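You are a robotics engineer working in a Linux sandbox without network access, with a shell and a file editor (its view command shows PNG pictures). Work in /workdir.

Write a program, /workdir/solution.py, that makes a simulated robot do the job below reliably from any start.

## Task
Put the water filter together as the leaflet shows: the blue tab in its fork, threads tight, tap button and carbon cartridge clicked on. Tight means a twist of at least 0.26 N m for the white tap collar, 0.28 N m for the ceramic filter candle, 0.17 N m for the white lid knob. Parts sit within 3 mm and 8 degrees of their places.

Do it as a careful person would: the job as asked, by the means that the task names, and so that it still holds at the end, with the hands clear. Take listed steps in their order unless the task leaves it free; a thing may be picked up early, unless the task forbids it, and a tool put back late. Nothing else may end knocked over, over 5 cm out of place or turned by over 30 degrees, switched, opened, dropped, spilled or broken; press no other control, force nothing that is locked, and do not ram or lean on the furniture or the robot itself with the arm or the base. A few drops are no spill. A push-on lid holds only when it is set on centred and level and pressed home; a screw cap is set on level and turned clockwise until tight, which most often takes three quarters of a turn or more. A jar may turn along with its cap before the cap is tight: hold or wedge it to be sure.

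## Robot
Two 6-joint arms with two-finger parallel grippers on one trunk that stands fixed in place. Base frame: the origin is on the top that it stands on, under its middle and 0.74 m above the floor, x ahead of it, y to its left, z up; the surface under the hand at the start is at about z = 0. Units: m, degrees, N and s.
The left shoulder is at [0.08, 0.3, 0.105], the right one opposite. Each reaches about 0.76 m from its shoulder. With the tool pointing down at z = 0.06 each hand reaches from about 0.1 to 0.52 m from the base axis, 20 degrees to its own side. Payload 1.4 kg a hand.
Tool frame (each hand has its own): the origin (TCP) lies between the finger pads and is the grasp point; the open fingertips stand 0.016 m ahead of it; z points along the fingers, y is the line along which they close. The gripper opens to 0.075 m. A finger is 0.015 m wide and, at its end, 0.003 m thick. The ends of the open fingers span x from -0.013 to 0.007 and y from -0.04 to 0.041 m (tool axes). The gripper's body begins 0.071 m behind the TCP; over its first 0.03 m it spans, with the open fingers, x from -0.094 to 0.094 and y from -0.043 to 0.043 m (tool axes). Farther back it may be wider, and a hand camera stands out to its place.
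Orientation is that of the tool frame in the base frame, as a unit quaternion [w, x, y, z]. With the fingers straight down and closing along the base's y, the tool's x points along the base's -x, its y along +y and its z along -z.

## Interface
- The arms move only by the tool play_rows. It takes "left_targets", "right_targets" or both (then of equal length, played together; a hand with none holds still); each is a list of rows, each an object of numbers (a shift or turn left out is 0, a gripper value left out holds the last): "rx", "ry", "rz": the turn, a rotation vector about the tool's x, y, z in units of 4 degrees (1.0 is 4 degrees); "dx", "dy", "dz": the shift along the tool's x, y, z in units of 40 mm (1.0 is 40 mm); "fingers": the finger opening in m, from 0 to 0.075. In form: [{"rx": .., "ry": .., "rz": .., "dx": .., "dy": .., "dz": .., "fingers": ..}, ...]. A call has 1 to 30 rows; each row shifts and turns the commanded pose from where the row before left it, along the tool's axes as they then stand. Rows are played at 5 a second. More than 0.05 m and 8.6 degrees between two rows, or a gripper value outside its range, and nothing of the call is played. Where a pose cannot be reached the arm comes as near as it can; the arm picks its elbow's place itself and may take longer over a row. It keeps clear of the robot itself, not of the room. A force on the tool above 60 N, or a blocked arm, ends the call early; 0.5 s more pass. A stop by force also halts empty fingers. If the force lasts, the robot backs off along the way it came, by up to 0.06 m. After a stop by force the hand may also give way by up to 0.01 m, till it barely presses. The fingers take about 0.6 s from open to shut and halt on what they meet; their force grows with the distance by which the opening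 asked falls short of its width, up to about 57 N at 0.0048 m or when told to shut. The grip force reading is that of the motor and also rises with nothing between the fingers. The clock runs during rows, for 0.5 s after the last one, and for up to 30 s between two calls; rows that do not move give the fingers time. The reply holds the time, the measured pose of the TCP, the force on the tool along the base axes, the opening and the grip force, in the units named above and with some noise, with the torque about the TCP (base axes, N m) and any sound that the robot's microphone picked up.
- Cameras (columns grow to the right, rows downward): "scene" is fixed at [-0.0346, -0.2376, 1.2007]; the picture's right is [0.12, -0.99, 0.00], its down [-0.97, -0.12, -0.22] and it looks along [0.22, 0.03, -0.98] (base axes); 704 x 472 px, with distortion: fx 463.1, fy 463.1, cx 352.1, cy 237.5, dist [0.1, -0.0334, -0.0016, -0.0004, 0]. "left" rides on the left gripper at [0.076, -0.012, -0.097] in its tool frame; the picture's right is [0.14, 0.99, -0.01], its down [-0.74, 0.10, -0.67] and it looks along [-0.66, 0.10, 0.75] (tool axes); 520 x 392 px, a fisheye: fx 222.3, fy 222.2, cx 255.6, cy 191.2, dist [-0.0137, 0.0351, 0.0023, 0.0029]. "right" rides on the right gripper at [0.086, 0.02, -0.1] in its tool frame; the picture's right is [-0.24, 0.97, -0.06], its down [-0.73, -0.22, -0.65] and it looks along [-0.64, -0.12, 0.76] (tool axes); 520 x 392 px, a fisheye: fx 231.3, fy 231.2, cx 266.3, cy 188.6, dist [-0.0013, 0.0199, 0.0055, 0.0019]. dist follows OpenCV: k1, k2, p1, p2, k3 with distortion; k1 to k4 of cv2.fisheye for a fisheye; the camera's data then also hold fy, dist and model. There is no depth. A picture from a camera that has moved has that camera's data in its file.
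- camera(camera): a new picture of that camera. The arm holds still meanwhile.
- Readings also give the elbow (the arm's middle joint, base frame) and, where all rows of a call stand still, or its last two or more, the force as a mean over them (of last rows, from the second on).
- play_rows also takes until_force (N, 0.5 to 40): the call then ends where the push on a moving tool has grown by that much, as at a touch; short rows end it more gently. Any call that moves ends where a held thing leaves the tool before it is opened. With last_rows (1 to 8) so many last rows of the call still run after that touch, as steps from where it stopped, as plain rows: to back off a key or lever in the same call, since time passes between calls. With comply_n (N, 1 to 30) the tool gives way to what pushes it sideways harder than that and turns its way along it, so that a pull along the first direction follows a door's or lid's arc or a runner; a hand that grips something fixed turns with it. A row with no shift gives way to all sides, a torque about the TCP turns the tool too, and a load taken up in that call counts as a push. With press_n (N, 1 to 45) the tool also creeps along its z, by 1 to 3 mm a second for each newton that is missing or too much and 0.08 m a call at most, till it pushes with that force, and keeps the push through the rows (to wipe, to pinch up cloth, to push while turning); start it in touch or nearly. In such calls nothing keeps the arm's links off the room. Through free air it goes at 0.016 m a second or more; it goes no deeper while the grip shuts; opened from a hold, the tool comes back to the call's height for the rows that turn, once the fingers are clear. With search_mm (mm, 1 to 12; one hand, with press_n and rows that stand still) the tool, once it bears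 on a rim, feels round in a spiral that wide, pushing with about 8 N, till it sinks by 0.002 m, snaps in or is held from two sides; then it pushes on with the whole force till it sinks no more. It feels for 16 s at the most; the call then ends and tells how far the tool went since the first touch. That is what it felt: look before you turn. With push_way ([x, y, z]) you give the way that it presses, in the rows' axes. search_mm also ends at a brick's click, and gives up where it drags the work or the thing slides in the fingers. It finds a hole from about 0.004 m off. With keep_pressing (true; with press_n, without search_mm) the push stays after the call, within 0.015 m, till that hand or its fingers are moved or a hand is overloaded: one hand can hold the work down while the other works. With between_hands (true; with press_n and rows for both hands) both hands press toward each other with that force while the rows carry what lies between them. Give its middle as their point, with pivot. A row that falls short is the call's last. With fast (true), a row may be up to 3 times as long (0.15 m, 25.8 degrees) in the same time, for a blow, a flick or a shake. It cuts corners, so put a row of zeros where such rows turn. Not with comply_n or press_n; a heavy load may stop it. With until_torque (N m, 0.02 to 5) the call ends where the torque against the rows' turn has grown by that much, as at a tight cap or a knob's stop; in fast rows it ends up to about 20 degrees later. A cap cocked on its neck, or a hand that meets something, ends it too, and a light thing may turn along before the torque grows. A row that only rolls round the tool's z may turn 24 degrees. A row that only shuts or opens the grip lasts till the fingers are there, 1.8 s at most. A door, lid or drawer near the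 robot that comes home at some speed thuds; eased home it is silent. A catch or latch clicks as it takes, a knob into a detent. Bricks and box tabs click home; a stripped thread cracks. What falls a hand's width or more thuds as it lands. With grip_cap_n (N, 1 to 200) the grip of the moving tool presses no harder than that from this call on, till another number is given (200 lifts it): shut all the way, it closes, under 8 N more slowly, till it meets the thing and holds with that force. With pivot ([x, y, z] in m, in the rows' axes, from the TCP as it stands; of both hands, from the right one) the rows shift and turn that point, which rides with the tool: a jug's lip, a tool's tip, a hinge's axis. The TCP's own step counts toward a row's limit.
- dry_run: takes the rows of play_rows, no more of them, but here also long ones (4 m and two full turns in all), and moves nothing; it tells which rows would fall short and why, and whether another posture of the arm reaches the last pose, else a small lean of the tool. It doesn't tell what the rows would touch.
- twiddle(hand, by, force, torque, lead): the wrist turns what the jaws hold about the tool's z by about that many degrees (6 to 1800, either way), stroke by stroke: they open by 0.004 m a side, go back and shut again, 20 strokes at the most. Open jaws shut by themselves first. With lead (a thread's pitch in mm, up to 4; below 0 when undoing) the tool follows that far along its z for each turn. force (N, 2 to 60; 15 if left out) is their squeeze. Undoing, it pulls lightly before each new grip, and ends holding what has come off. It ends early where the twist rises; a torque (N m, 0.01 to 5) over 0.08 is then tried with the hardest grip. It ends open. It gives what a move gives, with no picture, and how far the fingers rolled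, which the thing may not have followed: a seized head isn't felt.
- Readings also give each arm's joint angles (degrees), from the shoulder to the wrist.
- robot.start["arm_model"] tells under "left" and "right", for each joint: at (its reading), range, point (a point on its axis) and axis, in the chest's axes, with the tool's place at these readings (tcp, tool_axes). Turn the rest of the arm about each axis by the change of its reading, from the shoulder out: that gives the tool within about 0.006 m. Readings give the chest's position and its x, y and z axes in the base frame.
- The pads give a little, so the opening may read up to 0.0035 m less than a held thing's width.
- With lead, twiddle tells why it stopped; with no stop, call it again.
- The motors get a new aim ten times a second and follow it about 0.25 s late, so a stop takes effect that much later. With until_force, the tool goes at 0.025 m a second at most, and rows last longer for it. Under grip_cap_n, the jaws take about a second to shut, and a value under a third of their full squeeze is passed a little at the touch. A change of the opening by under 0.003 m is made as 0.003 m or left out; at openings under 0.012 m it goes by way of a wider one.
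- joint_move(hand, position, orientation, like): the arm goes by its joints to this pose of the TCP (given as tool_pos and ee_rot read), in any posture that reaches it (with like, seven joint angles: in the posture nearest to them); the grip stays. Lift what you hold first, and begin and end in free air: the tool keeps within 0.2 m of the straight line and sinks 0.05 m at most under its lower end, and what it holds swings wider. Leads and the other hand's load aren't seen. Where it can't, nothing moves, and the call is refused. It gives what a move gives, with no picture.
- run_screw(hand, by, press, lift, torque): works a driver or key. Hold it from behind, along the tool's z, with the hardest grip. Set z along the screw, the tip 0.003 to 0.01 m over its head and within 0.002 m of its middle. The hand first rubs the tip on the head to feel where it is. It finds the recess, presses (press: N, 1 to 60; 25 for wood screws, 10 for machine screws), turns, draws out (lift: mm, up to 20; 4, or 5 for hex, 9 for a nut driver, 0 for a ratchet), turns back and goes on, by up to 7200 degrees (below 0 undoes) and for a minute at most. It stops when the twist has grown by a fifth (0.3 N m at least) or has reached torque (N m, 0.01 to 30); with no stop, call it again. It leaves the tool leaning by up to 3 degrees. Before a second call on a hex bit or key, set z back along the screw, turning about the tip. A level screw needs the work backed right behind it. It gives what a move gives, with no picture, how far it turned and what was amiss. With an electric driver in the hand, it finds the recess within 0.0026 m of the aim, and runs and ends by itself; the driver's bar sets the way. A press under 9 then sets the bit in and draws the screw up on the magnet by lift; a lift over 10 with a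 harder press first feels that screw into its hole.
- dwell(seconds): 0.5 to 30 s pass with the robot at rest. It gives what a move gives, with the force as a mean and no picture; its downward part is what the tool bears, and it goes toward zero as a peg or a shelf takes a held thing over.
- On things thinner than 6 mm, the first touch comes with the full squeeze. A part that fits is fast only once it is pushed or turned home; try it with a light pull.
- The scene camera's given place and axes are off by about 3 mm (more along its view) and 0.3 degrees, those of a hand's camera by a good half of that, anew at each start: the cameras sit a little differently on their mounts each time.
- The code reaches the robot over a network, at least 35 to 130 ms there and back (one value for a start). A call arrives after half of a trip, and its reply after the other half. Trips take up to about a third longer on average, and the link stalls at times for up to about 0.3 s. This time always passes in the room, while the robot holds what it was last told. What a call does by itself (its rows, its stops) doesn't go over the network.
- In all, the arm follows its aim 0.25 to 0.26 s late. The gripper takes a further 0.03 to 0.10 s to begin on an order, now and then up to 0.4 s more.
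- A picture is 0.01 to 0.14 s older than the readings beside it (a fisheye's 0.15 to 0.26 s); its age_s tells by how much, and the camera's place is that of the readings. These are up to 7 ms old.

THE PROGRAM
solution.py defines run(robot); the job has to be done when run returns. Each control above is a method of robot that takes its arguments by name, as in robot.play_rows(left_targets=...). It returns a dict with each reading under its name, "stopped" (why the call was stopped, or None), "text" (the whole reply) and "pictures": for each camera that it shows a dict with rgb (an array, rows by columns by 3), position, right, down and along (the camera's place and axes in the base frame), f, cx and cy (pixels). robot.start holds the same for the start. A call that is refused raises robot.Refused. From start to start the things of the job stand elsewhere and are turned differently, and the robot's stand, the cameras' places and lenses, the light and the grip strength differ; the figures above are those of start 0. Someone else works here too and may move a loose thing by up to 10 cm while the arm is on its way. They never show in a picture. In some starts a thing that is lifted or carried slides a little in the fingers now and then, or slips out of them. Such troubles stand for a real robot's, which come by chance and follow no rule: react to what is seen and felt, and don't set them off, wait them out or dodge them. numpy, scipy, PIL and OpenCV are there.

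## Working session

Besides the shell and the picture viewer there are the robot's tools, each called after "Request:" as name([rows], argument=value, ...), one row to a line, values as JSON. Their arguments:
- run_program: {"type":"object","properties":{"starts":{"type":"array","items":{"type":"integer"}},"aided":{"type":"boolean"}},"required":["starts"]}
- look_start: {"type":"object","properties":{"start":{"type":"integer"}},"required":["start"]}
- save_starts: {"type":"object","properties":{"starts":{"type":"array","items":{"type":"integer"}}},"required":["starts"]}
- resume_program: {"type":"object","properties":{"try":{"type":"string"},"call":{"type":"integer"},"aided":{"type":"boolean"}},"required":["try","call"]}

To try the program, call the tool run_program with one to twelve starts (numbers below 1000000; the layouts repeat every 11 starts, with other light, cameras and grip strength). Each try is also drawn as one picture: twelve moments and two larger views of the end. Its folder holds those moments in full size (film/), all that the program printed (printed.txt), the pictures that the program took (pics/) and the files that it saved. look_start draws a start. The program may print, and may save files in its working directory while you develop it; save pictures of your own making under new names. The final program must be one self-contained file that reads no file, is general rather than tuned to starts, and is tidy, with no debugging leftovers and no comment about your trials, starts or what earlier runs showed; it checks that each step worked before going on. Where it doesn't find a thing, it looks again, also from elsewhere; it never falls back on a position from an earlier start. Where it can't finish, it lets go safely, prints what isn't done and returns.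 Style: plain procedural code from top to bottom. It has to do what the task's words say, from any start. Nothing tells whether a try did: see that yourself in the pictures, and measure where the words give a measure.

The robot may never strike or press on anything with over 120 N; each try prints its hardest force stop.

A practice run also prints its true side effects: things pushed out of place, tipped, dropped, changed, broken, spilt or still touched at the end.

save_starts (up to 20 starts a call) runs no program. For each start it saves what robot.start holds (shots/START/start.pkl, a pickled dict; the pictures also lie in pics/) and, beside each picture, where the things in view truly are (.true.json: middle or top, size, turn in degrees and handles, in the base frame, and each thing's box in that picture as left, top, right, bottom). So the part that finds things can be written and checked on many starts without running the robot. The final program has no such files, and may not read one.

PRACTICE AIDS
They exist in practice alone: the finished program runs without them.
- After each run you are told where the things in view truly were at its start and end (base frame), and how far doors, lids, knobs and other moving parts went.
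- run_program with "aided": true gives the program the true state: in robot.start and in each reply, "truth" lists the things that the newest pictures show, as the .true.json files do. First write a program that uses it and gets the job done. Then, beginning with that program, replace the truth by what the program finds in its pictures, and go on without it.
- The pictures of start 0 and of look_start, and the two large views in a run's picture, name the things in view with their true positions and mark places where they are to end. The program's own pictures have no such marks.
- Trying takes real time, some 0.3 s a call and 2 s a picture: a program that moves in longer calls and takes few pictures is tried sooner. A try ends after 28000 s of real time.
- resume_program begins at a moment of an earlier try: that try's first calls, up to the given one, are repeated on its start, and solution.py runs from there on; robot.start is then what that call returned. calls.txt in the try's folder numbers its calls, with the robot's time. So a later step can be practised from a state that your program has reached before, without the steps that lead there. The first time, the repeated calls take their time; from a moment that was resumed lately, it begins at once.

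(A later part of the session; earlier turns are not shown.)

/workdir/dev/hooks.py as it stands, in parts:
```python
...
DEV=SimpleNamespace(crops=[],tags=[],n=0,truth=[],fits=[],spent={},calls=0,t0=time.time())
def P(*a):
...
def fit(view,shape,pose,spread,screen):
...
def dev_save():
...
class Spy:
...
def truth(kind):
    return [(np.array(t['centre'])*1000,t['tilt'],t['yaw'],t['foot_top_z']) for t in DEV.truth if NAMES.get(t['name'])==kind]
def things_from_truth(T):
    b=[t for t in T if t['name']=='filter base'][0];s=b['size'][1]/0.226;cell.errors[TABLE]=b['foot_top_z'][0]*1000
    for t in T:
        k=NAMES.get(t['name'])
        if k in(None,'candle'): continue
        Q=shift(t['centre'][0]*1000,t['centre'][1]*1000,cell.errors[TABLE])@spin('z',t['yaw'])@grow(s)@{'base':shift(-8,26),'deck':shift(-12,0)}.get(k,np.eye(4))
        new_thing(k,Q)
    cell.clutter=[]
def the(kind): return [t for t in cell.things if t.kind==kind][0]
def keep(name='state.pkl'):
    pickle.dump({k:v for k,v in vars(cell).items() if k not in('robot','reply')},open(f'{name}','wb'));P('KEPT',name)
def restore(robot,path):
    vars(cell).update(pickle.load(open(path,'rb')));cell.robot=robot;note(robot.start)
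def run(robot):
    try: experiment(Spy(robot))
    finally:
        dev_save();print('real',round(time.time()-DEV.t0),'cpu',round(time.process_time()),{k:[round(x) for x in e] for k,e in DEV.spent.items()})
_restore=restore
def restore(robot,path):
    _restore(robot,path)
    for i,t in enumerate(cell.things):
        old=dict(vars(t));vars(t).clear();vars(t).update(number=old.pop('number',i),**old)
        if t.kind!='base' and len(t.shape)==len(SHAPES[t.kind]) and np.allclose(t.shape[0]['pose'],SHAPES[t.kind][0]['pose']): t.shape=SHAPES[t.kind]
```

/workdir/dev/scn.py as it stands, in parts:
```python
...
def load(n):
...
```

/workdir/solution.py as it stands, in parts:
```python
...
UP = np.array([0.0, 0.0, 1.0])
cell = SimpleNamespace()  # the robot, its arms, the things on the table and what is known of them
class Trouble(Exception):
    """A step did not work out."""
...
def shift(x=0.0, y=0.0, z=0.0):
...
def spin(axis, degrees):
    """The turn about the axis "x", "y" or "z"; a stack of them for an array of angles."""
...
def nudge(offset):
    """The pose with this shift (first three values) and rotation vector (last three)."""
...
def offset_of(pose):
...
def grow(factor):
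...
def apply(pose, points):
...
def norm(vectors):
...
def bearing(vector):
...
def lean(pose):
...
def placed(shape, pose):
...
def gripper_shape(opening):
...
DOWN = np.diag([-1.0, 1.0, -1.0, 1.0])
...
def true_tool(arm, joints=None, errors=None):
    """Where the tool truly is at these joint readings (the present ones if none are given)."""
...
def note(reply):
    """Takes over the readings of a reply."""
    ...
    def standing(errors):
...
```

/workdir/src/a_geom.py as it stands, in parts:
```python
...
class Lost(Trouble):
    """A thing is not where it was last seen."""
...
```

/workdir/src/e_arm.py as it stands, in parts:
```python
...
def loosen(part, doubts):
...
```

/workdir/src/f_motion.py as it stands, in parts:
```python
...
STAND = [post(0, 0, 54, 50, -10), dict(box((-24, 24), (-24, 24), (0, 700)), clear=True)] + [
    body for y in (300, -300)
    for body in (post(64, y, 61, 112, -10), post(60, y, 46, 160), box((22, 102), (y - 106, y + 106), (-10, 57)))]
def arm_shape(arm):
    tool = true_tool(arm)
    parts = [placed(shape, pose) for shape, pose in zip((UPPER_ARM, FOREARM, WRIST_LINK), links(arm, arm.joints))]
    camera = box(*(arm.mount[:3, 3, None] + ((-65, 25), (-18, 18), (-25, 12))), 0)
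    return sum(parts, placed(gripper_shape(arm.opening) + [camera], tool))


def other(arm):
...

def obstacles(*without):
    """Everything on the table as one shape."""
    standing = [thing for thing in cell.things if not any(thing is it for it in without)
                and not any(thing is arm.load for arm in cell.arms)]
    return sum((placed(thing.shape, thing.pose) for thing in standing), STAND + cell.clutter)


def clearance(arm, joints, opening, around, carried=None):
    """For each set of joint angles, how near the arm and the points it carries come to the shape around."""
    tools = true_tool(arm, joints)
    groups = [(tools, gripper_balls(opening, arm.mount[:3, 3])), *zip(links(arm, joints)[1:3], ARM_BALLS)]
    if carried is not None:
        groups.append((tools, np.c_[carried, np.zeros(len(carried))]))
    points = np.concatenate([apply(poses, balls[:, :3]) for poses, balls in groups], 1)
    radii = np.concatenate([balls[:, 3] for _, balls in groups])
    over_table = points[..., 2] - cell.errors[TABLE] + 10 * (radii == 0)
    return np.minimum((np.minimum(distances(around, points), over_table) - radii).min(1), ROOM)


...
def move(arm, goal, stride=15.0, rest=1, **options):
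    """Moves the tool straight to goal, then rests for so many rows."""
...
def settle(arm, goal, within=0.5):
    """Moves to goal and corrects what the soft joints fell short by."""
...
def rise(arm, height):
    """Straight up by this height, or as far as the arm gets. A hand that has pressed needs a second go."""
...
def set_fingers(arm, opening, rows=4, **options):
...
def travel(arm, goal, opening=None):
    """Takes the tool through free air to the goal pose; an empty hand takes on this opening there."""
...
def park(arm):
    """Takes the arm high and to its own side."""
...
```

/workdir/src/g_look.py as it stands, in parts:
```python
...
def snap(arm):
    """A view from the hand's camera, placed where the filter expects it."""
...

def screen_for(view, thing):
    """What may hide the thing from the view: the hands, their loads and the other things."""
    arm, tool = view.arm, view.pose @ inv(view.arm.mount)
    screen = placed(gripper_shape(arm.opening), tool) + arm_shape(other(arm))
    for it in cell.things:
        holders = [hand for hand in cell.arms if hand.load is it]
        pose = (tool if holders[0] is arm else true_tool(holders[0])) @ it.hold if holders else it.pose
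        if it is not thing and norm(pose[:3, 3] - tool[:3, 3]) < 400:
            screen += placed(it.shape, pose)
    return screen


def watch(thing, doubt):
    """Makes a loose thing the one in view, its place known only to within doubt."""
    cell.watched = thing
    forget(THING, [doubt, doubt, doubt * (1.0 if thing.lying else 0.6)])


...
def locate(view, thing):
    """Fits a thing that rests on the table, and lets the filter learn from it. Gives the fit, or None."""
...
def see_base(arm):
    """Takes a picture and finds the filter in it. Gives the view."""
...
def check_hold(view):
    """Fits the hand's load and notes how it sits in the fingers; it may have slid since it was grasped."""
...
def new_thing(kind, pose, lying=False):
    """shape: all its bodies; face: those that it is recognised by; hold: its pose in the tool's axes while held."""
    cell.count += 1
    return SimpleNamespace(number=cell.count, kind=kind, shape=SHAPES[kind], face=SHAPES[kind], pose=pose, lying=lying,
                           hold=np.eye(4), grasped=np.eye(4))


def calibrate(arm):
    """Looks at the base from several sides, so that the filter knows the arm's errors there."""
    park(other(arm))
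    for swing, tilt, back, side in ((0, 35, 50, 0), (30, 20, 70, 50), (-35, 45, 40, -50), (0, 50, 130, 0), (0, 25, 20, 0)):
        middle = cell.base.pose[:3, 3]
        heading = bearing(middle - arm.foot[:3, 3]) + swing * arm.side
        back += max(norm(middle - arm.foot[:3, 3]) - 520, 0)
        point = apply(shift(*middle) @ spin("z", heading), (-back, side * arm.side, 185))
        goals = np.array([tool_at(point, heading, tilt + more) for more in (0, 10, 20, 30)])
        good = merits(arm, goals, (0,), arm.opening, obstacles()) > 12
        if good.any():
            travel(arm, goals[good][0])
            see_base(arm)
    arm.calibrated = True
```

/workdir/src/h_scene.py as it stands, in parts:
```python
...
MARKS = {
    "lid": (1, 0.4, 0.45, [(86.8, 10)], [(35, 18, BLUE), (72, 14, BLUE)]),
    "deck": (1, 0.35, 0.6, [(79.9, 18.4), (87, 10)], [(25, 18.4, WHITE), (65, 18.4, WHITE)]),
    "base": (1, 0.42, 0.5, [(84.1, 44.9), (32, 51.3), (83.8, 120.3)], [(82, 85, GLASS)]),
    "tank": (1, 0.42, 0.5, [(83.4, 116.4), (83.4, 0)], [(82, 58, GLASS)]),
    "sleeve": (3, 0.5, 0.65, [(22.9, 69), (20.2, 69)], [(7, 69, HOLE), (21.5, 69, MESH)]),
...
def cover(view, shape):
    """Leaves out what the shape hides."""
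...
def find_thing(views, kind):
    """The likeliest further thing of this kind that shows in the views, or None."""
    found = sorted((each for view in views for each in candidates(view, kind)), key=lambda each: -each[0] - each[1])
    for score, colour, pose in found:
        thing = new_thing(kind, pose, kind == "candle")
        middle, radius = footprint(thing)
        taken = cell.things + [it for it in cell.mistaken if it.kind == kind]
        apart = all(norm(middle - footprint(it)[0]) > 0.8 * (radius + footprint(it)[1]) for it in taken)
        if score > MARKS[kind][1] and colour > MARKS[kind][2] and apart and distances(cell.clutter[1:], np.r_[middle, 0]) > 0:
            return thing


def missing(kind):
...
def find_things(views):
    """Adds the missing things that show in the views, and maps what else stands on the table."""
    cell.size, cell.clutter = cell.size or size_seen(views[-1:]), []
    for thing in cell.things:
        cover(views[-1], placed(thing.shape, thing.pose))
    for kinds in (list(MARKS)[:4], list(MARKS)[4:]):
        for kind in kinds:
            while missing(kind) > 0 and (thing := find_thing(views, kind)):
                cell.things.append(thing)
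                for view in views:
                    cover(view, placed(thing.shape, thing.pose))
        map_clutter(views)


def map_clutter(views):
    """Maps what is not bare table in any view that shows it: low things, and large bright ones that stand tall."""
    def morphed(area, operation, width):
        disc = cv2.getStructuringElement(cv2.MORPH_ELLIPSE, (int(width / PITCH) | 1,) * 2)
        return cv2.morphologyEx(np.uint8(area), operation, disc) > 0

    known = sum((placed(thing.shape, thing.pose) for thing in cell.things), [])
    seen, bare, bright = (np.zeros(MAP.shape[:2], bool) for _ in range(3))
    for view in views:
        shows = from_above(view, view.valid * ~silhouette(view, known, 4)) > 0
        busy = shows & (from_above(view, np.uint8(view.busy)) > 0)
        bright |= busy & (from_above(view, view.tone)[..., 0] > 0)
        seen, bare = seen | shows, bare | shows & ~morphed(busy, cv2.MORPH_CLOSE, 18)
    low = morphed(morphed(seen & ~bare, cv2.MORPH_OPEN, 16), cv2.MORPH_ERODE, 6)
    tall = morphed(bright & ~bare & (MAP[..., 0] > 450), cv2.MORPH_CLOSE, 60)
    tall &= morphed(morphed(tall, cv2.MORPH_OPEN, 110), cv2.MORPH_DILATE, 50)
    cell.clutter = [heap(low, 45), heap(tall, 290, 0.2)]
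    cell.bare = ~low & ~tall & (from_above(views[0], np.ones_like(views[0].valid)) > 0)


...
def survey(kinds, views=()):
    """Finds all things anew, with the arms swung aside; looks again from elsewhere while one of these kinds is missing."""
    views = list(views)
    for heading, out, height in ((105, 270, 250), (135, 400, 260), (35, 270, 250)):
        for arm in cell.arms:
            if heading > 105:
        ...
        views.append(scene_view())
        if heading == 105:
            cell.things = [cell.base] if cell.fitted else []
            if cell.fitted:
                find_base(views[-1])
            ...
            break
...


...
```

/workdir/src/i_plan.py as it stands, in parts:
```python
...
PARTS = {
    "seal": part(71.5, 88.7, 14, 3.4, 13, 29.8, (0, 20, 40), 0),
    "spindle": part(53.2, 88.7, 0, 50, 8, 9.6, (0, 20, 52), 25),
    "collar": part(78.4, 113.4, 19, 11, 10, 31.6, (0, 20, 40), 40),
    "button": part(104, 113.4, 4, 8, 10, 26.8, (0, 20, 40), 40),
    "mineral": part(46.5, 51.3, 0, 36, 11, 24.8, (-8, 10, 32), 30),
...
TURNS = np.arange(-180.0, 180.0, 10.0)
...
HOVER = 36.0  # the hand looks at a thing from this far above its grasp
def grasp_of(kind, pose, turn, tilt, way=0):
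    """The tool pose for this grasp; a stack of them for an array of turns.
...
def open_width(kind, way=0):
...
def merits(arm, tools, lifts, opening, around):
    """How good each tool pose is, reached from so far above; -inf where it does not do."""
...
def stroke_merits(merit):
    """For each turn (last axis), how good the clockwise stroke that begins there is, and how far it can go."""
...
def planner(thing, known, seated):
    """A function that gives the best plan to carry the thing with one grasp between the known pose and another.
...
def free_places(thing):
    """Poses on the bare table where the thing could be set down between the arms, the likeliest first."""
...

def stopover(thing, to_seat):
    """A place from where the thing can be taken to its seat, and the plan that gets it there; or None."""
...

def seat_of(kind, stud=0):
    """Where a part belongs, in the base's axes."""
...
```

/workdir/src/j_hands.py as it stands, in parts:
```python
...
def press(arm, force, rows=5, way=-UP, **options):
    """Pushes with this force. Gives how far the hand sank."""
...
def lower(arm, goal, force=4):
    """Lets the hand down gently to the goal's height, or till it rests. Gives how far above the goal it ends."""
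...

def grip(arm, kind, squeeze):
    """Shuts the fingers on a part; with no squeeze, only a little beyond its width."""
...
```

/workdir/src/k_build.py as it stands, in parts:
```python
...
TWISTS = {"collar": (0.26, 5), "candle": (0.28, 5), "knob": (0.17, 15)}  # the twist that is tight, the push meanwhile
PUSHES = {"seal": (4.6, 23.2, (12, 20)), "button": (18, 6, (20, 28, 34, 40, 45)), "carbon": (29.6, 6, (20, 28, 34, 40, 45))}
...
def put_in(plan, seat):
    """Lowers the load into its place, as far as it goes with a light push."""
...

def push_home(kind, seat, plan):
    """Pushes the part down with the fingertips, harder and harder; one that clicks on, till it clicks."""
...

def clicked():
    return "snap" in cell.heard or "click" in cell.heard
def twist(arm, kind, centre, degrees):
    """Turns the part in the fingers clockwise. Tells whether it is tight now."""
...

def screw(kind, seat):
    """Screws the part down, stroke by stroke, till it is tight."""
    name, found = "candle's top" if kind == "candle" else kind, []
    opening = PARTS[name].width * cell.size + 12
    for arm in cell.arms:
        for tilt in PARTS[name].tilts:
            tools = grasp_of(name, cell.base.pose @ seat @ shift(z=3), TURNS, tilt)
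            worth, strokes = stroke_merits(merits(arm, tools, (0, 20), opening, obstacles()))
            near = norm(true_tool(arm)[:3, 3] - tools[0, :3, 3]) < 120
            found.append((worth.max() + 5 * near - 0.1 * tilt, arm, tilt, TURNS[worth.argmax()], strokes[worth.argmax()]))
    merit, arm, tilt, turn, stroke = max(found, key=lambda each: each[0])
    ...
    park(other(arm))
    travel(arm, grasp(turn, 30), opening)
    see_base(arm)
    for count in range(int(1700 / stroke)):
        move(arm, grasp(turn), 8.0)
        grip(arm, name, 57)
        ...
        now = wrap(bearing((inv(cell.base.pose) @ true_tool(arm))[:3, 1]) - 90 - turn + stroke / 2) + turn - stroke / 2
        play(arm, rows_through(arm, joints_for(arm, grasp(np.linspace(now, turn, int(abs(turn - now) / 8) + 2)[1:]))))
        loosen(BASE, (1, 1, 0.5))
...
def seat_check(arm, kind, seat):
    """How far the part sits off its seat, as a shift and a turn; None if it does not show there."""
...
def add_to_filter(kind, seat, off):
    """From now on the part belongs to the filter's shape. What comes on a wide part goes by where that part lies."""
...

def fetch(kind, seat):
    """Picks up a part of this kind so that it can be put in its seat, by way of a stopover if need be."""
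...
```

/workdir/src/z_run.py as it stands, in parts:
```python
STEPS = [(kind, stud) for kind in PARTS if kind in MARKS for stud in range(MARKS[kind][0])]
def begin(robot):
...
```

```bash
cd /workdir; python3 - <<'E'
p='src/i_plan.py';s=open(p).read()
a=s.index('def stopover');b=s.index('def seat_of')
s=s[:a]+'''def stopovers(thing, to_seat):
    """Ways to the seat by a place where the thing is set down: each its merit, the first leg's plan and that place."""
    from_here, best = planner(thing, thing.pose, False), -np.inf
    for count, pose in enumerate(free_places(thing)):
        first = from_here(pose)
        second = first and to_seat(pose)
        if second:
            merit = 0.6 * min(first.merit, second.merit) + 0.2 * (first.merit + second.merit) - 8
            best = max(best, merit)
            yield merit, thing, first, pose
        if count > 200 or best + count / 6 > 20:
            break


def next_carry(kind, goal):
    """The best next move of a part of this kind toward the goal: the thing, the plan and the stopover if it needs one."""
    loose = [(thing, planner(thing, goal, True)) for thing in cell.things if thing.kind == kind]
    ways = [(plan.merit, thing, plan, None) for thing, to_seat in loose if (plan := to_seat(thing.pose))]
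    if not any(way[0] > 15 for way in ways):
        ways += [way for thing, to_seat in loose if thing.stopovers < 2 for way in stopovers(thing, to_seat)]
    if not ways:
        raise Trouble(f"no hand can bring the {kind} to its place")
    return max(ways, key=lambda way: way[0])[1:]


def best_hand(tools, tilts, lifts, opening, strokes):
    """The best arm, tilt and turn for work at the tool poses tools(turn, tilt), and how far it can turn from there."""
    found = []
    for arm in cell.arms:
        near = norm(true_tool(arm)[:3, 3] - tools(0, tilts[0])[:3, 3]) < 120
        merit = merits(arm, np.array([tools(TURNS, tilt) for tilt in tilts]), lifts, opening, obstacles())
        merit, stroke = stroke_merits(merit) if strokes else (merit, np.zeros(merit.shape))
        merit += 5 * near - 0.1 * np.abs(np.array(tilts) - 20)[:, None]
        i, j = np.unravel_index(merit.argmax(), merit.shape)
        found.append((merit[i, j], arm, tilts[i], TURNS[j], stroke[i, j]))
    best = max(found, key=lambda each: each[0])
    if best[0] == -np.inf:
        raise Trouble("no hand gets there")
    return best[1:]


'''+s[b:]
s=s.replace('"""Ways to the seat by a place where the thing is set down: each its merit, the first leg\'s plan and that place."""','"""Ways to the seat by a place where the thing is set down: each its merit, the thing, the first plan and that place."""')
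open(p,'w').write(s)

p='src/g_look.py';s=open(p).read()
s=s.replace("hold=np.eye(4), grasped=np.eye(4))","hold=np.eye(4), grasped=np.eye(4), stopovers=0)")
open(p,'w').write(s)

p='src/f_motion.py';s=open(p).read()
s=s.replace("    return sum(parts, placed(gripper_shape(arm.opening) + [camera], tool))","    load = placed(arm.load.shape, arm.load.hold) if arm.load else []\n    return sum(parts, placed(gripper_shape(arm.opening) + [camera] + load, tool))")
open(p,'w').write(s)

p='src/h_scene.py';s=open(p).read()
s=s.replace("            cell.things = [cell.base] if cell.fitted else []\n","            cell.things = [arm.load for arm in cell.arms if arm.load] + ([cell.base] if cell.fitted else [])\n")
s=s.replace("""    for thing in cell.things:
        cover(views[-1], placed(thing.shape, thing.pose))
    for kinds""","""    for thing in standing():
        cover(views[-1], placed(thing.shape, thing.pose))
    for kinds""")
s=s.replace("taken = cell.things + [","taken = standing() + [").replace("known = sum((placed(thing.shape, thing.pose) for thing in cell.things), [])","known = sum((placed(thing.shape, thing.pose) for thing in standing()), [])")
open(p,'w').write(s)
p='src/f_motion.py';s=open(p).read()
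a=s.index('def obstacles');b=s.index('def clearance')
s=s[:a]+'''def standing():
    return [thing for thing in cell.things if not any(thing is arm.load for arm in cell.arms)]


def obstacles(without=None):
    """Everything on the table as one shape."""
    return sum((placed(thing.shape, thing.pose) for thing in standing() if thing is not without), STAND + cell.clutter)


'''+s[b:]
open(p,'w').write(s)
p='src/g_look.py';s=open(p).read()
a=s.index('def screen_for');b=s.index('def watch')
s=s[:a]+'''def screen_for(view, thing):
    """What may hide the thing from the view: the hands, their loads and the other things."""
    arm, tool = view.arm, view.pose @ inv(view.arm.mount)
    screen = placed(gripper_shape(arm.opening), tool) + arm_shape(other(arm))
    if arm.load and arm.load is not thing:
        screen += placed(arm.load.shape, tool @ arm.load.hold)
    return sum((placed(it.shape, it.pose) for it in standing() if it is not thing and norm((it.pose - tool)[:3, 3]) < 400), screen)


'''+s[b:]
open(p,'w').write(s)

p='src/j_hands.py';s=open(p).read()
a=s.index('def grip')
s=s[:a]+'''def grip(arm, kind, squeeze, askew=False):
    """Shuts the fingers on a part; with no squeeze, only a little beyond its width."""
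    width = PARTS[kind].width * cell.size
    if squeeze:
        set_fingers(arm, 0, 5, grip_cap_n=squeeze)
    else:
        set_fingers(arm, width - 1.0, 3, grip_cap_n=200)
    if not width - 6 < arm.opening < width + (22 if askew else 4):
        raise Trouble(f"the fingers missed the {kind}")


def go_above(thing, plan):
    """Takes the hand above its grasp, by eye. Tells whether the thing lies as the plan took it to."""
    arm, planned = plan.arm, thing.pose

    def above(height):
        return shift(z=height) @ grasp_of(thing.kind, thing.pose, plan.pick, plan.tilt, plan.way)

    park(other(arm))
    travel(arm, above(HOVER), open_width(thing.kind, plan.way))
    watch(thing, 8)
    for _ in range(4):
        if not locate(snap(arm), thing):
            cell.mistaken.append(thing)
            raise Lost(f"the {thing.kind} is not where it was seen")
        off = offset_of(inv(planned) @ thing.pose)
        if norm(off[:3]) > (16 if plan.merit > 20 else 6) or norm(off[3:]) > 8:
            return False
        if norm(true_tool(arm)[:2, 3] - above(0)[:2, 3]) < 4:
            break
        move(arm, above(HOVER * 0.8))
    return True


def take(thing, plan):
    """Goes down on the thing from above it, grips it and lifts it."""
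    arm, spec = plan.arm, PARTS[thing.kind]
    grasp = grasp_of(thing.kind, thing.pose, plan.pick, plan.tilt, plan.way)
    thin = spec.height < 5
    move(arm, shift(z=4 * thin) @ grasp, 8.0)
    settle(arm, shift(z=4 * thin) @ grasp, 0.8)
    off = offset_of(inv(true_tool(arm)) @ shift(z=4 * thin) @ grasp)
    if thin:
        lower(arm, grasp, 3)
    thing.hold = nudge(off * (1, 0, 1 - thin, 0, 1, 0)) @ inv(grasp) @ thing.pose @ spin("z", plan.pick)
    thing.grasped = thing.hold = thing.hold @ spin("z", -plan.pick * (thing.kind == "deck"))
    grip(arm, thing.kind, spec.squeeze, plan.way % 180)
    arm.load = thing
    rise(arm, HOVER)


def let_go(arm, height=HOVER):
    set_fingers(arm, arm.opening + 13, 3)
    arm.load = None
    rise(arm, height)


def set_down(arm, pose, turn):
    """Sets the load down on the table at this pose, with the hand at this turn round it."""
    thing = arm.load
    for _ in range(2):
        goal = pose @ spin("z", turn * (thing.kind != "deck")) @ inv(thing.hold)
        travel(arm, shift(z=25) @ goal)
        before = thing.hold
        check_hold(snap(arm))
        if norm(offset_of(inv(before) @ thing.hold)) < 4:
            break
    lower(arm, shift(z=-5) @ goal)
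    thing.pose, thing.stopovers = pose, thing.stopovers + 1
    let_go(arm)
    watch(thing, 12 if thing.lying else 3)
    locate(snap(arm), thing)


def fetch(kind, goal):
    """Picks up a part of this kind so that it can be put at the goal, by way of a stopover if need be."""
    for _ in range(8):
        if not any(thing.kind == kind for thing in cell.things):
            raise Lost(f"no {kind} is to be seen")
        thing, plan, stopover = next_carry(kind, goal)
        if stopover is None and not plan.arm.calibrated:
            calibrate(plan.arm)
        if go_above(thing, plan):
            take(thing, plan)
            if stopover is None:
                return plan
            set_down(plan.arm, stopover, plan.put)
    raise Trouble(f"the {kind} cannot be picked up")
'''
open(p,'w').write(s)

p='src/k_build.py';s=open(p).read()
a=s.index('def push_home');b=s.index('def clicked')
s=s[:a]+'''def push_home(kind, seat):
    """Pushes the part down with the fingertips, harder and harder; one that clicks on, till it clicks. Gives the arm."""
    top, opening, forces = PUSHES[kind]

    def tips(turn, tilt, height=0):
        return (cell.base.pose @ seat @ shift(z=top + height) @ grow(1 / cell.size) @ spin("z", turn)
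                @ spin("y", -tilt) @ DOWN @ shift(-5.5, 0, -16))

    start = PARTS[kind].rests + 8
    arm, tilt, turn, _ = best_hand(tips, (8, 14, 20, 28, 36, 44), (0, start + 10), opening, False)
    park(other(arm))
    travel(arm, tips(turn, tilt, start + 10))
    see_base(arm)
    set_fingers(arm, opening * cell.size, 3, grip_cap_n=200)
    settle(arm, tips(turn, tilt, start), 0.4)
    inward = -apply(cell.base.pose, seat[:3, 3] * (1, 1, 0)) + cell.base.pose[:3, 3]
    lower(arm, tips(turn, tilt), 6)
    for force in forces:
        press(arm, force, 5, inward / 900 - UP)
        if clicked():
            break
    rise(arm, HOVER)
    set_fingers(arm, 45, 2)
    return arm


'''+s[b:]
a=s.index('def screw');b=s.index('    park(other(arm))\n    travel(arm, grasp(turn, 30)')
s=s[:a]+'''def screw(kind, seat):
    """Screws the part down, stroke by stroke, till it is tight. Gives the arm."""
    name = "candle's top" if kind == "candle" else kind
    opening = PARTS[name].width * cell.size + 12

    def grasp(turn, tilt, height=3):
        return grasp_of(name, cell.base.pose @ seat @ shift(z=height), turn, tilt)

    arm, tilt, turn, stroke = best_hand(grasp, PARTS[name].tilts, (0, 20), opening, True)
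'''+s[b:]
s=s.replace("grasp(turn, 30), opening","grasp(turn, tilt, 30), opening").replace("move(arm, grasp(turn), 8.0)","move(arm, grasp(turn, tilt), 8.0)").replace("int(abs(turn - now) / 8) + 2)[1:]))))","int(abs(turn - now) / 8) + 2)[1:], tilt))))")
a=s.index('def fetch')
s=s[:a]+'''def place(kind, seat):
    """Brings a part to its seat and lets go of it. Gives the arm, and whether the part is fast already."""
    plan = fetch(kind, cell.base.pose @ seat)
    arm, thing, cell.heard = plan.arm, plan.arm.load, ""
    loosen(BASE, (0.4, 0.4, 0.15))
    put_in(plan, seat)
    fast = twist(arm, kind, apply(cell.base.pose, seat[:3, 3]), plan.stroke) if kind in TWISTS else kind not in PUSHES or clicked()
    cell.things.remove(thing)
    let_go(arm)
    return arm, fast


def fasten(kind, seat, arm, fast):
    """Pushes or screws the part home unless it is fast, and checks that it sits in its place."""
    if not fast:
        arm = screw(kind, seat) if kind in TWISTS else push_home(kind, seat)
    off = seat_check(arm, kind, seat)
    if off is None or abs(off[2]) > 2.5:
        raise Trouble(f"the {kind} is not in its place")
    add_to_filter(kind, seat, off)
'''
open(p,'w').write(s)
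E
cat > dev/mk.sh <<'E'
#!/bin/bash
cd /workdir && cat src/*.py dev/hooks.py "$1" > solution.py && python3 -m py_compile solution.py && echo built
E
python3 - <<'E'
p='/workdir/dev/hooks.py';s=open(p).read()
a=s.index('def things_from_truth')
s=s[:a]+'''def the(kind): return [t for t in cell.things if t.kind==kind][0]
def keep(name='state.pkl',**more):
    pickle.dump({k:v for k,v in vars(cell).items() if k not in('robot','reply')}|{'dev':dict(calls=DEV.calls,truth=DEV.truth,**more)},open(f'{name}','wb'));P('KEPT',name)
def restore(robot,path):
    vars(cell).update(pickle.load(open('/workdir/runs/'+path,'rb')));cell.robot=robot;note(robot.start);DEV.calls=cell.dev['calls'];DEV.truth=DEV.truth or cell.dev['truth'];return cell.dev
def brief(x):
    if isinstance(x,SimpleNamespace):
        if hasattr(x,'merit'): return f'plan({x.arm.name} w{x.way} t{x.tilt:.0f} {x.pick:.0f}>{x.put:.0f} s{x.stroke} m{x.merit:.0f})'
        if hasattr(x,'score'): return f'fit({x.score:.2f} v{norm(x.values):.1f})'
        if hasattr(x,'kind'): return f'{x.kind}{x.pose[:3,3].round()}'
        return getattr(x,'name','view')
    if isinstance(x,np.ndarray): return str((x[:3,3] if x.shape==(4,4) else x).round(1)) if x.size<17 else 'arr'
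    if isinstance(x,(float,np.floating)): return f'{x:.1f}'
    if isinstance(x,(tuple,list)): return '('+' '.join(map(brief,x))+')'
    return 'fn' if callable(x) else str(x)[:30]
def trace(name,extra=None):
    f=globals()[name]
    def g(*a,**k):
        out=f(*a,**k);P(name,*[brief(x) for x in a],*[f'{q}={brief(v)}' for q,v in k.items()],'->',brief(out),*([extra(*a)] if extra else []));return out
    globals()[name]=g
def arm_state(arm,*a): return f'F{arm.force} T{np.round(arm.torque,2).tolist()} o{arm.opening:.1f} z{true_tool(arm)[2,3]:.1f}'
def base_truth():
    t=truth('base')
    if not t: return ''
    return f'base est {cell.base.pose[:3,3]} {bearing(cell.base.pose[:3,0]):.1f} size {cell.size:.3f} true {t[0][0]} tilt {t[0][1]} yaw {t[0][2]} {t[0][3]}'
for _n,_e in (('next_carry',None),('go_above',None),('lower',arm_state),('press',arm_state),('grip',arm_state),('twist',arm_state),('best_hand',None),('seat_check',None),('set_down',None),('calibrate',lambda a:base_truth()),
              ('check_hold',lambda v:f'slid {offset_of(inv(v.arm.load.grasped)@v.arm.load.hold)}'),('align',lambda p,*a:f'off {(true_tool(p.arm)@p.arm.load.hold-cell.base.pose@a[0])[:3,3]} lean {lean(true_tool(p.arm)@p.arm.load.hold):.1f}'),
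              ('survey',lambda *a:f'missing {[k for k in MARKS if missing(k)]}')): trace(_n,_e)
_run=globals().get('run')
def run(robot):
    try: experiment(Spy(robot))
    finally:
        dev_save();print('real',round(time.time()-DEV.t0),'cpu',round(time.process_time()),{k:[round(x) for x in e] for k,e in DEV.spent.items()})
def steps(first,last):
    for i in range(first,last):
        kind,stud=STEPS[i];seat=seat_of(kind,stud);P('=== STEP',i,kind)
        arm,fast=place(kind,seat)
        if not fast: keep(f'p{i}.pkl')
        fasten(kind,seat,arm,fast);P(base_truth(),truth(kind));keep(f's{i+1}.pkl')
'''
open(p,'w').write(s)
E
cat > exp/e20.py <<'E'
def experiment(robot):
    begin(robot);keep('s0.pkl')
    steps(0,7)
E
dev/mk.sh exp/e20.py; cat src/z_run.py; python3 -c "
exec(open('/workdir/dev/scn.py').read());exec(open('/workdir/src/z_run.py').read());print(STEPS)"
```

```text
built


STEPS = [(kind, stud) for kind in PARTS if kind in MARKS for stud in range(MARKS[kind][0])]


def begin(robot):
    set_up(robot)
    first = overview(prepare(robot.start["pictures"]["scene"]))
    cell.clutter = [box((-100, 900), (-1200, 1200), (-10, 130)), box((600, 900), (-1200, 1200), (0, 400))]
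    for arm in cell.arms:
        rise(arm, 50)
    survey(MARKS, [first])
[('seal', 0), ('spindle', 0), ('collar', 0), ('button', 0), ('mineral', 0), ('carbon', 0), ('deck', 0), ('washer', 0), ('washer', 1), ('washer', 2), ('candle', 0), ('candle', 1), ('candle', 2), ('sleeve', 0), ('sleeve', 1), ('sleeve', 2), ('tank', 0), ('lid', 0), ('knob', 0)]
```

Request:
run_program(starts=[6], aided=true)

```text
start 6: the program crashed; ended at 389 s after 234 calls; force stops 0; side effects: filter carbon is still touched; picture: runs/023_start6/film.png
truly, at the start (base frame, m): filter base middle [0.341, -0.016, 0.061], turned -78.0 degrees; red tap seal middle [0.172, -0.004, 0.001], turned -61.0 degrees; tap spindle middle [0.271, 0.136, 0.028], turned -157.0 degrees; mineral stone cartridge middle [0.338, 0.214, 0.018], turned -98.0 degrees; candle deck middle [0.508, 0.499, 0.021], turned -87.0 degrees; black rubber washer middle [0.202, 0.152, 0.001], turned -155.0 degrees; blue mesh sleeve middle [0.308, 0.333, 0.032], turned -130.0 degrees; black rubber washer middle [0.263, -0.179, 0.001], turned 176.0 degrees; blue mesh sleeve middle [0.369, -0.424, 0.032], turned 19.0 degrees; black rubber washer middle [0.207, -0.149, 0.001], turned -65.0 degrees; blue mesh sleeve middle [0.205, -0.398, 0.032], turned 137.0 degrees; clear upper tank middle [0.486, 0.231, 0.055], turned 175.0 degrees; blue filter lid middle [0.454, -0.236, 0.022], turned -30.0 degrees; white tap collar middle [0.354, 0.283, 0.009], turned -110.0 degrees; blue tap button middle [0.152, 0.076, 0.008], turned -144.0 degrees; black carbon cartridge middle [0.146, 0.404, 0.013], turned -171.0 degrees
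truly, at the end (base frame, m): filter base middle [0.341, -0.016, 0.061], turned -78.0 degrees; red tap seal middle [0.247, -0.029, 0.073], turned -111.0 degrees; mineral stone cartridge middle [0.364, -0.004, 0.064], turned -136.0 degrees; candle deck middle [0.508, 0.499, 0.021], turned -87.0 degrees; black rubber washer middle [0.202, 0.152, 0.001], turned -155.0 degrees; blue mesh sleeve middle [0.308, 0.333, 0.032], turned -130.0 degrees; black rubber washer middle [0.263, -0.179, 0.001], turned 176.0 degrees; blue mesh sleeve middle [0.369, -0.424, 0.032], turned 19.0 degrees; black rubber washer middle [0.207, -0.149, 0.001], turned -65.0 degrees; blue mesh sleeve middle [0.205, -0.398, 0.032], turned 137.0 degrees; clear upper tank middle [0.486, 0.231, 0.055], turned 175.0 degrees; blue filter lid middle [0.454, -0.236, 0.022], turned -30.0 degrees; white tap collar middle [0.247, -0.029, 0.085], turned -126.0 degrees; blue tap button middle [0.247, -0.029, 0.109], turned -172.0 degrees; black carbon cartridge middle [0.364, -0.001, 0.1], turned 150.0 degrees; ceramic filter candle middle [0.501, -0.052, 0.017], turned -142.0 degrees
 press left 4 8 -> 9.4 F[ 0.9 -0.8  1.3] T[-0.02, -0.02, 0.0] o23.6 z94.9
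[218|367] press left 4 4 -> 2.1 F[0.1 0.1 2.3] T[0.02, 0.0, 0.0] o23.6 z92.8
[218|367] lower left [364.9   0.1  92.4] -> 0.5 F[0.1 0.1 2.3] T[0.02, 0.0, 0.0] o23.6 z92.8
[221|370] seat_check left mineral [ 0.   0.  46.5] -> [ 0.2 -0.2  0.4  0.5 -0.2 -0. ]
[221|370] base est [364.9   0.8   0.1] -78.5 size 0.966 true [341. -16.  61.] tilt 0 yaw -78.0 [-0.001, 0.124] [(array([364.,  -4.,  64.]), 0, -136.0, [0.044, 0.083])]
[221|370] KEPT s5.pkl
[221|370] === STEP 5 carbon
[221|370] next_carry carbon [364.9   0.8  74.6] -> (carbon[148. 414.   0.] plan(left w0 t16 0>40 sFalse m32) None)
[225|376] go_above carbon[149. 413.  -0.] plan(left w0 t16 0>40 sFalse m32) -> True
[229|382] grip left carbon 40 0 -> None F[-0.1 -0.2  0.5] T[-0.03, -0.01, 0.01] o51.2 z24.1
[232|387] check_hold view -> fit(0.48 v1.1) slid [-1.   0.   0.5  0.3  1.5  0. ]
[234|389] check_hold view -> fit(0.54 v3.8) slid [ 0.  0.  0. -0. -0.  0.]
real 456 cpu 46 {'play_rows': [110, 165, 251], 'camera': [59, 43, 0], 'play_rows+press': [22, 104, 53], 'play_rows+load': [33, 58, 58], 'play_rows+press+load': [10, 41, 27]}
Traceback (most recent call last):
  File "solution.py", line 1665, in run
    try: experiment(Spy(robot))
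         ~~~~~~~~~~^^^^^^^^^^^^
  File "solution.py", line 1676, in experiment
    steps(0,7)
    ~~~~~^^^^^
  File "solution.py", line 1671, in steps
    arm,fast=place(kind,seat)
             ~~~~~^^^^^^^^^^^
  File "solution.py", line 1562, in place
    put_in(plan, seat)
    ~~~~~~^^^^^^^^^^^^
  File "solution.py", line 1444, in put_in
    goal = align(plan, seat, (spec.rim - spec.seat) * cell.size + 6)
  File "solution.py", line 1653, in g
    out=f(*a,**k);P(name,*[brief(x) for x in a],*[f'{q}={brief(v)}' for q,v in k.items()],'->',brief(out),*([extra(*a)] if extra else []));return out
  File "solution.py", line 1428, in align
    move(arm, shift(z=height) @ goal())
    ~~~~^^^^^^^^^^^^^^^^^^^^^^^^^^^^^^^
  File "solution.py", line 660, in move
    rows = rows_through(arm, joints_for(arm, line(true_tool(arm), goal, stride)))
  File "solution.py", line 633, in rows_through
    raise Trouble(f"the {arm.name} arm does not reach there")
<run_path>.Trouble: the left arm does not reach there
```

```bash
cd /workdir/runs/023_start6; cut -c1-200 printed.txt | head -120; ls
```

```text
[10|33] survey {'lid': (1, 0.4, 0.45, [(86.8, (view) -> None missing []
[10|33] KEPT s0.pkl
[10|33] === STEP 0 seal
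[10|33] next_carry seal [247.5 -19.9  69.4] -> (seal[173.   5.   0.] plan(right w0 t20 70>100 sFalse m28) None)
[22|56] calibrate right -> None base est [364.9  -0.   -0.2] -78.1 size 0.965 true [341. -16.  61.] tilt 0 yaw -78.0 [-0.001, 0.124]
[26|61] go_above seal[172.   1.  -0.] plan(right w0 t20 70>100 sFalse m28) -> True
[29|65] press right 3 4 -> 3.9 F[-0.2 -0.3  2.4] T[0.0, 0.09, 0.03] o45.0 z16.5
[29|65] lower right [171.6   0.5  16.8] 3 -> -0.3 F[-0.2 -0.3  2.4] T[0.0, 0.09, 0.03] o45.0 z16.5
[30|67] grip right seal 0 0 -> None F[0.1 0.3 2.8] T[-0.02, 0.05, 0.01] o28.2 z16.6
[33|72] check_hold view -> fit(0.71 v0.5) slid [-0.  -0.2 -0.3 -0.  -0.5  0. ]
[35|73] check_hold view -> fit(0.69 v0.4) slid [-0.  -0.2 -0.2 -0.1 -0.6  0. ]
[37|74] check_hold view -> fit(0.69 v0.5) slid [-0.  -0.2 -0.2 -0.1 -0.4  0. ]
[37|74] align plan(right w0 t20 70>100 sFalse m28) [   0.  -124.4   71.5] 22.6 -> [247.4 -24.4  86.4] off [-0.1  0.4 22.3] lean 0.4
[40|79] KEPT p0.pkl
[40|79] best_hand fn (8 14 20 28 36 44) (0 32) 23.2 False -> (right 20 130.0 0.0)
[47|89] press right 6 13 -> 15.5 F[ 0.1 -0.1  3.2] T[-0.02, 0.01, 0.05] o22.0 z96.3
[48|90] press right 6 5 -> 4.2 F[-0.3 -0.5  4.3] T[0.02, -0.04, -0.02] o22.0 z92.1
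[49|92] press right 6 4 -> 0.1 F[ 0.  -0.1  7.5] T[-0.1, 0.04, 0.01] o22.0 z92.0
[49|92] lower right [247.6 -24.6  90.7] 6 -> 1.4 F[ 0.  -0.1  7.5] T[-0.1, 0.04, 0.01] o22.0 z92.0
[50|93] press right 12 5 [ 0.1  0.  -1. ] -> 0.8 F[-0.6 -0.2 12.6] T[-0.16, 0.06, -0.03] o22.0 z91.2
[51|95] press right 20 5 [ 0.1  0.  -1. ] -> 0.7 F[-2.  -2.5 19.2] T[-0.16, 0.08, 0.01] o22.0 z90.5
[55|98] seat_check right seal [   0.  -124.4   71.5] -> [ 0.1  0.1  0.8  0.6  0.2 -0. ]
[55|98] base est [365.2   0.7   0.2] -78.2 size 0.967 true [341. -16.  61.] tilt 0 yaw -78.0 [-0.001, 0.124] [(array([247., -29.,  73.]), 0, -110.0, [0.07, 0.075])]
[55|98] KEPT s1.pkl
[55|98] === STEP 1 spindle
[55|98] next_carry spindle [247.5 -23.9  51.6] -> (spindle[273. 145.   0.] plan(left w0 t20 -40>20 sFalse m31) None)
[66|117] calibrate left -> None base est [364.8  -1.2   0.9] -78.1 size 0.966 true [341. -16.  61.] tilt 0 yaw -78.0 [-0.001, 0.124]
[70|121] go_above spindle[271. 140.   1.] plan(left w0 t20 -40>20 sFalse m31) -> True
[73|127] grip left spindle 25 0 -> None F[-0.1  0.3 -0.1] T[0.0, -0.02, 0.02] o8.4 z56.7
[76|130] check_hold view -> fit(0.58 v0.5) slid [-0.2  0.1 -0.  -0.   0.4 -0. ]
[78|131] check_hold view -> fit(0.57 v0.6) slid [ 0.7  0.2 -0.  -0.  -0.6 -0. ]
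[80|133] check_hold view -> fit(0.58 v0.5) slid [-0.3  0.2  0.1 -0.   0.4 -0. ]
[82|134] check_hold view -> fit(0.58 v0.5) slid [-0.1  0.2  0.   0.   0.2 -0. ]
[84|136] check_hold view -> fit(0.59 v0.5) slid [-0.3  0.2 -0.   0.2  0.5 -0. ]
[85|137] align plan(left w0 t20 -40>20 sFalse m31) [   0.  -124.4   53.2] 40.3 -> [247.  -25.8 108.6] off [ 0.8 -0.1 40.7] lean 0.1
[86|142] press left 4 23 -> 38.4 F[ 1.1 -2.1  1.1] T[0.07, 0.05, -0.02] o8.4 z110.9
[87|144] press left 4 4 -> 2.1 F[ 0.5 -0.9  4. ] T[0.1, 0.03, 0.0] o8.4 z108.8
[87|144] lower left [247.  -25.8 108.6] -> 0.2 F[ 0.5 -0.9  4. ] T[0.1, 0.03, 0.0] o8.4 z108.8
[90|146] seat_check left spindle [   0.  -124.4   53.2] -> [-0.1  0.3  0.9  0.4 -0.3  0. ]
[90|146] base est [364.   -1.1   0.9] -78.0 size 0.965 true [341. -16.  61.] tilt 0 yaw -78.0 [-0.001, 0.124] [(array([247., -29.,  81.]), 0, -176.0, [0.052, 0.111])]
[90|146] KEPT s2.pkl
[90|146] === STEP 2 collar
[90|146] next_carry collar [246.7 -26.   76.5] -> (collar[356. 293.   1.] plan(left w0 t40 70>90 s80.0 m22) None)
[94|153] go_above collar[355. 288.   0.] plan(left w0 t40 70>90 s80.0 m22) -> True
[97|158] grip left collar 40 0 -> None F[-0.4  0.2  0.9] T[-0.01, 0.04, -0.01] o29.5 z20.0
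[100|163] check_hold view -> fit(0.68 v1.2) slid [ 0.5  0.2  0.3 -0.3 -2.5 -0. ]
[102|165] check_hold view -> fit(0.63 v1.1) slid [ 0.4  0.2  0.3 -0.2 -2.3 -0. ]
[104|166] check_hold view -> fit(0.63 v1.1) slid [ 0.4  0.2  0.3 -0.3 -2.2 -0. ]
[104|166] align plan(left w0 t40 70>90 s80.0 m22) [   0.  -124.4   78.4] 39.8 -> [243.  -26.3  95.9] off [ 0.1  0.4 40. ] lean 0.0
[105|172] press left 4 23 -> 34.2 F[-0.2 -1.8  2.2] T[-0.01, -0.03, -0.01] o29.1 z101.7
[106|174] press left 4 5 -> 1.9 F[-0.9 -0.4  3.8] T[-0.08, 0.0, 0.02] o29.1 z99.8
[107|175] press left 4 4 -> 0.2 F[-1.3  0.4  5.6] T[-0.06, 0.03, -0.02] o29.1 z99.6
[107|175] lower left [243.  -26.3  95.9] -> 3.7 F[-1.3  0.4  5.6] T[-0.06, 0.03, -0.02] o29.1 z99.6
[108|178] twist left collar [246.6 -25.2  75.7] 80.0 -> False F[-2.   4.8  4.8] T[0.0, 0.0, 0.06] o29.1 z99.2
[110|181] KEPT p2.pkl
[110|181] best_hand fn [ 0.  4.  8. 12. 16. 20. 24. 28. 32. 36. 40.] (0 20) 42.5 True -> (left 20.0 50.0 120.0)
[114|188] grip left collar 57 -> None F[ 0.3 -0.8  0.3] T[0.12, -0.04, -0.03] o29.1 z100.5
[115|191] twist left collar [246.3 -25.4  75.7] 120.0 -> False F[-1.2  2.8  5.9] T[0.11, 0.03, 0.03] o29.1 z98.6
[120|200] grip left collar 57 -> None F[0.1 1.7 0.2] T[-0.33, 0.14, -0.05] o29.1 z99.9
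[121|204] twist left collar [245.3 -25.7  75.7] 120.0 -> False F[-0.5  0.5  4.8] T[0.33, 0.36, 0.05] o28.8 z98.2
[126|213] grip left collar 57 -> None F[ 0.6 -1.3  0.9] T[0.12, 0.01, -0.03] o28.8 z100.3
[127|217] twist left collar [244.9 -25.7  75.7] 120.0 -> False F[ 0.7 -0.4  4.1] T[0.34, 0.41, 0.04] o28.8 z98.6
[132|226] grip left collar 57 -> None F[0.1 0.8 0.1] T[-0.12, 0.07, -0.01] o28.8 z98.9
[133|229] twist left collar [244.8 -25.7  75.7] 120.0 -> False F[-2.5  4.   4.8] T[-0.39, -0.21, 0.03] o28.8 z97.2
[138|238] grip left collar 57 -> None F[0.4 0.9 0. ] T[-0.16, 0.04, -0.01] o28.8 z99.3
[139|242] twist left collar [244.6 -25.9  75.7] 120.0 -> False F[-0.3  0.2  5.7] T[0.45, 0.43, 0.03] o28.8 z97.8
[144|251] grip left collar 57 -> None F[-0.1 -0.   0.1] T[0.26, -0.09, 0.03] o28.8 z99.3
[145|255] twist left collar [244.7 -25.8  75.7] 120.0 -> False F[-2.1  4.   6.4] T[-0.09, -0.3, 0.05] o28.8 z97.5
[150|264] grip left collar 57 -> None F[0.  0.3 0.7] T[0.1, 0.07, 0.05] o28.5 z99.1
[151|268] twist left collar [244.6 -25.9  75.7] 120.0 -> False F[-1.4  2.8  6.3] T[-0.33, -0.14, 0.03] o28.5 z97.3
[156|277] grip left collar 57 -> None F[-0.5 -0.3 -0. ] T[0.31, -0.16, -0.01] o28.8 z98.9
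[157|277]   >> stopped in row 16 (left hand): the torque grew by the amount asked; the commanded pose is now the measured one | stopped in row 16 (left hand)=the torque grew by the amount asked; the c
[160|284] twist left collar [244.5 -26.   75.7] 120.0 -> True F[-0.5  0.1  6.8] T[0.1, -0.01, 0.43] o28.8 z97.4
[163|287] seat_check left collar [   0.  -124.4   78.4] -> [-0.   0.  -1.1 -0.5  0.3  0. ]
[163|287] base est [362.4  -1.4   0.1] -78.1 size 0.966 true [341. -16.  61.] tilt 0 yaw -78.0 [-0.001, 0.124] [(array([246., -29.,  85.]), 0, -126.0, [0.075, 0.095])]
[163|287] KEPT s3.pkl
[163|287] === STEP 3 button
[163|287] next_carry button [244.8 -26.1 100.5] -> (button[153.  85.   0.] plan(right w0 t20 80>130 sFalse m33) None)
[168|301] go_above button[152.  79.   0.] plan(right w0 t20 80>130 sFalse m33) -> True
[172|307] grip right button 40 0 -> None F[0.  0.3 1.4] T[-0.05, 0.02, -0.01] o25.1 z18.2
[175|311] check_hold view -> fit(0.61 v1.2) slid [-0.6 -0.1 -1.  -0.1 -1.1  0. ]
[177|312] check_hold view -> fit(0.65 v1.2) slid [-0.5 -0.1 -1.1 -0.  -1.4  0. ]
[179|314] check_hold view -> fit(0.65 v1.2) slid [-0.5 -0.1 -1.1  0.  -1.1  0. ]
[181|315] check_hold view -> fit(0.66 v1.2) slid [-0.5 -0.1 -1.  -0.  -1.1  0. ]
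[183|317] check_hold view -> fit(0.65 v1.3) slid [-0.4 -0.2 -1.  -0.  -1.6  0. ]
[183|317] align plan(right w0 t20 80>130 sFalse m33) [   0.  -124.4  104. ] 15.1 -> [246.5 -25.2 119.5] off [-0.1 -0.4 14.7] lean 0.8
[184|320] press right 4 10 -> 14.1 F[0.8 1.2 2.6] T[-0.07, 0.07, -0.03] o25.1 z120.1
[185|321] press right 4 4 -> -0.1 F[-0.5 -0.9  4.9] T[-0.02, 0.03, 0.0] o25.1 z120.2
[185|321] lower right [246.5 -25.2 119.5] -> 0.7 F[-0.5 -0.9  4.9] T[-0.02, 0.03, 0.0] o25.1 z120.2
[187|324] KEPT p3.pkl
[187|324] best_hand fn (8 14 20 28 36 44) (0 22) 6 False -> (right 20 130.0 0.0)
[193|331] press right 6 8 -> 11.1 F[0.5 1.3 3.9] T[-0.08, 0.03, -0.04] o6.2 z135.5
[194|332] press right 6 4 -> 0.3 F[-0.2 -0.1  7.5] T[-0.05, 0.04, 0.01] o6.2 z135.2
[194|332] lower right [246.2 -25.8 134.8] 6 -> 0.4 F[-0.2 -0.1  7.5] T[-0.05, 0.04, 0.01] o6.2 z135.2
[195|334] press right 20 5 [ 0.1  0.  -1. ] -> 1.7 F[-1.8 -2.  18.1] T[-0.18, 0.05, 0.0] o6.2 z133.5
[196|336] press right 28 5 [ 0.1  0.  -1. ] -> 5.1 F[-3.6 -4.2 24.4] T[-0.17, 0.06, -0.05] o6.2 z128.4
[197|336]   >> heard: snap | heard=snap
[197|337] press right 34 5 [ 0.1  0.  -1. ] -> 2.2 F[-4.8 -5.  32.1] T[-0.22, 0.08, -0.01] o6.2 z126.2
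[201|340] seat_check right button [   0.  -124.4  104. ] -> [0.2 0.  0.2 0.5 0.4 0. ]
[201|340] base est [364.4  -0.9  -0. ] -78.1 size 0.966 true [341. -16.  61.] tilt 0 yaw -78.0 [-0.001, 0.124] [(array([247., -29., 109.]), 0, -172.0, [0.1, 0.118])]
[201|340] KEPT s4.pkl
[201|340] === STEP 4 mineral
[201|340] next_carry mineral [364.4  -0.9  44.9] -> (mineral[339. 224.  -0.] plan(left w0 t20 0>40 sFalse m33) None)
[206|350] go_above mineral[340. 219.  -0.] plan(left w0 t20 0>40 sFalse m33) -> True
[211|357] grip left mineral 30 0 -> None F[-0.9 -0.1  7.2] T[0.19, 0.05, 0.01] o23.6 z47.1
[214|362] check_hold view -> fit(0.58 v1.0) slid [-0.6  0.6 -0.5  0.5 -0.2 -0. ]
[216|363] check_hold view -> fit(0.52 v1.1) slid [-0.6  0.6 -0.3  0.4 -0.3 -0. ]
[216|363] align plan(left w0 t20 0>40 sFalse m33) [ 0.   0.  46.5] 10.6 -> [364.9   0.1  92.4] off [-0.3 -0.2 12. ] lean 0.4
[217|366] press left 4 8 -> 9.4 F[ 0.9 -0.8  1.3] T[-0.02, -0.02, 0.0] o23.6 z94.9
[218|367] press left 4 4 -> 2.1 F[0.1 0.1 2.3] T[0.02, 0.0, 0.0] o23.6 z92.8
[218|367] lower left [364.9   0.1  92.4] -> 0.5 F[0.1 0.1 2.3] T[0.02, 0.0, 0.0] o23.6 z92.8
[221|370] seat_check left mineral [ 0.   0.  46.5] -> [ 0.2 -0.2  0.4  0.5 -0.2 -0. ]
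[221|370] base est [364.9   0.8   0.1] -78.5 size 0.966 true [341. -16.  61.] tilt 0 yaw -78.0 [-0.001, 0.124] [(array([364.,  -4.,  64.]), 0, -136.0, [0.044, 0.083])]
[221|370] KEPT s5.pkl
[221|370] === STEP 5 carbon
[221|370] next_carry carbon [364.9   0.8  74.6] -> (carbon[148. 414.   0.] plan(left w0 t16 0>40 sFalse m32) None)
[225|376] go_above carbon[149. 413.  -0.] plan(left w0 t16 0>40 sFalse m32) -> True
[229|382] grip left carbon 40 0 -> None F[-0.1 -0.2  0.5] T[-0.03, -0.01, 0.01] o51.2 z24.1
[232|387] check_hold view -> fit(0.48 v1.1) slid [-1.   0.   0.5  0.3  1.5  0. ]
[234|389] check_hold view -> fit(0.54 v3.8) slid [ 0.  0.  0. -0. -0.  0.]
calls.txt
film
film.png
fits00.jpg
fits01.jpg
fits02.jpg
fits03.jpg
fits04.jpg
p0.pkl
p2.pkl
p3.pkl
pics
printed.txt
s0.pkl
s1.pkl
s2.pkl
s3.pkl
s4.pkl
s5.pkl
solution.py
```

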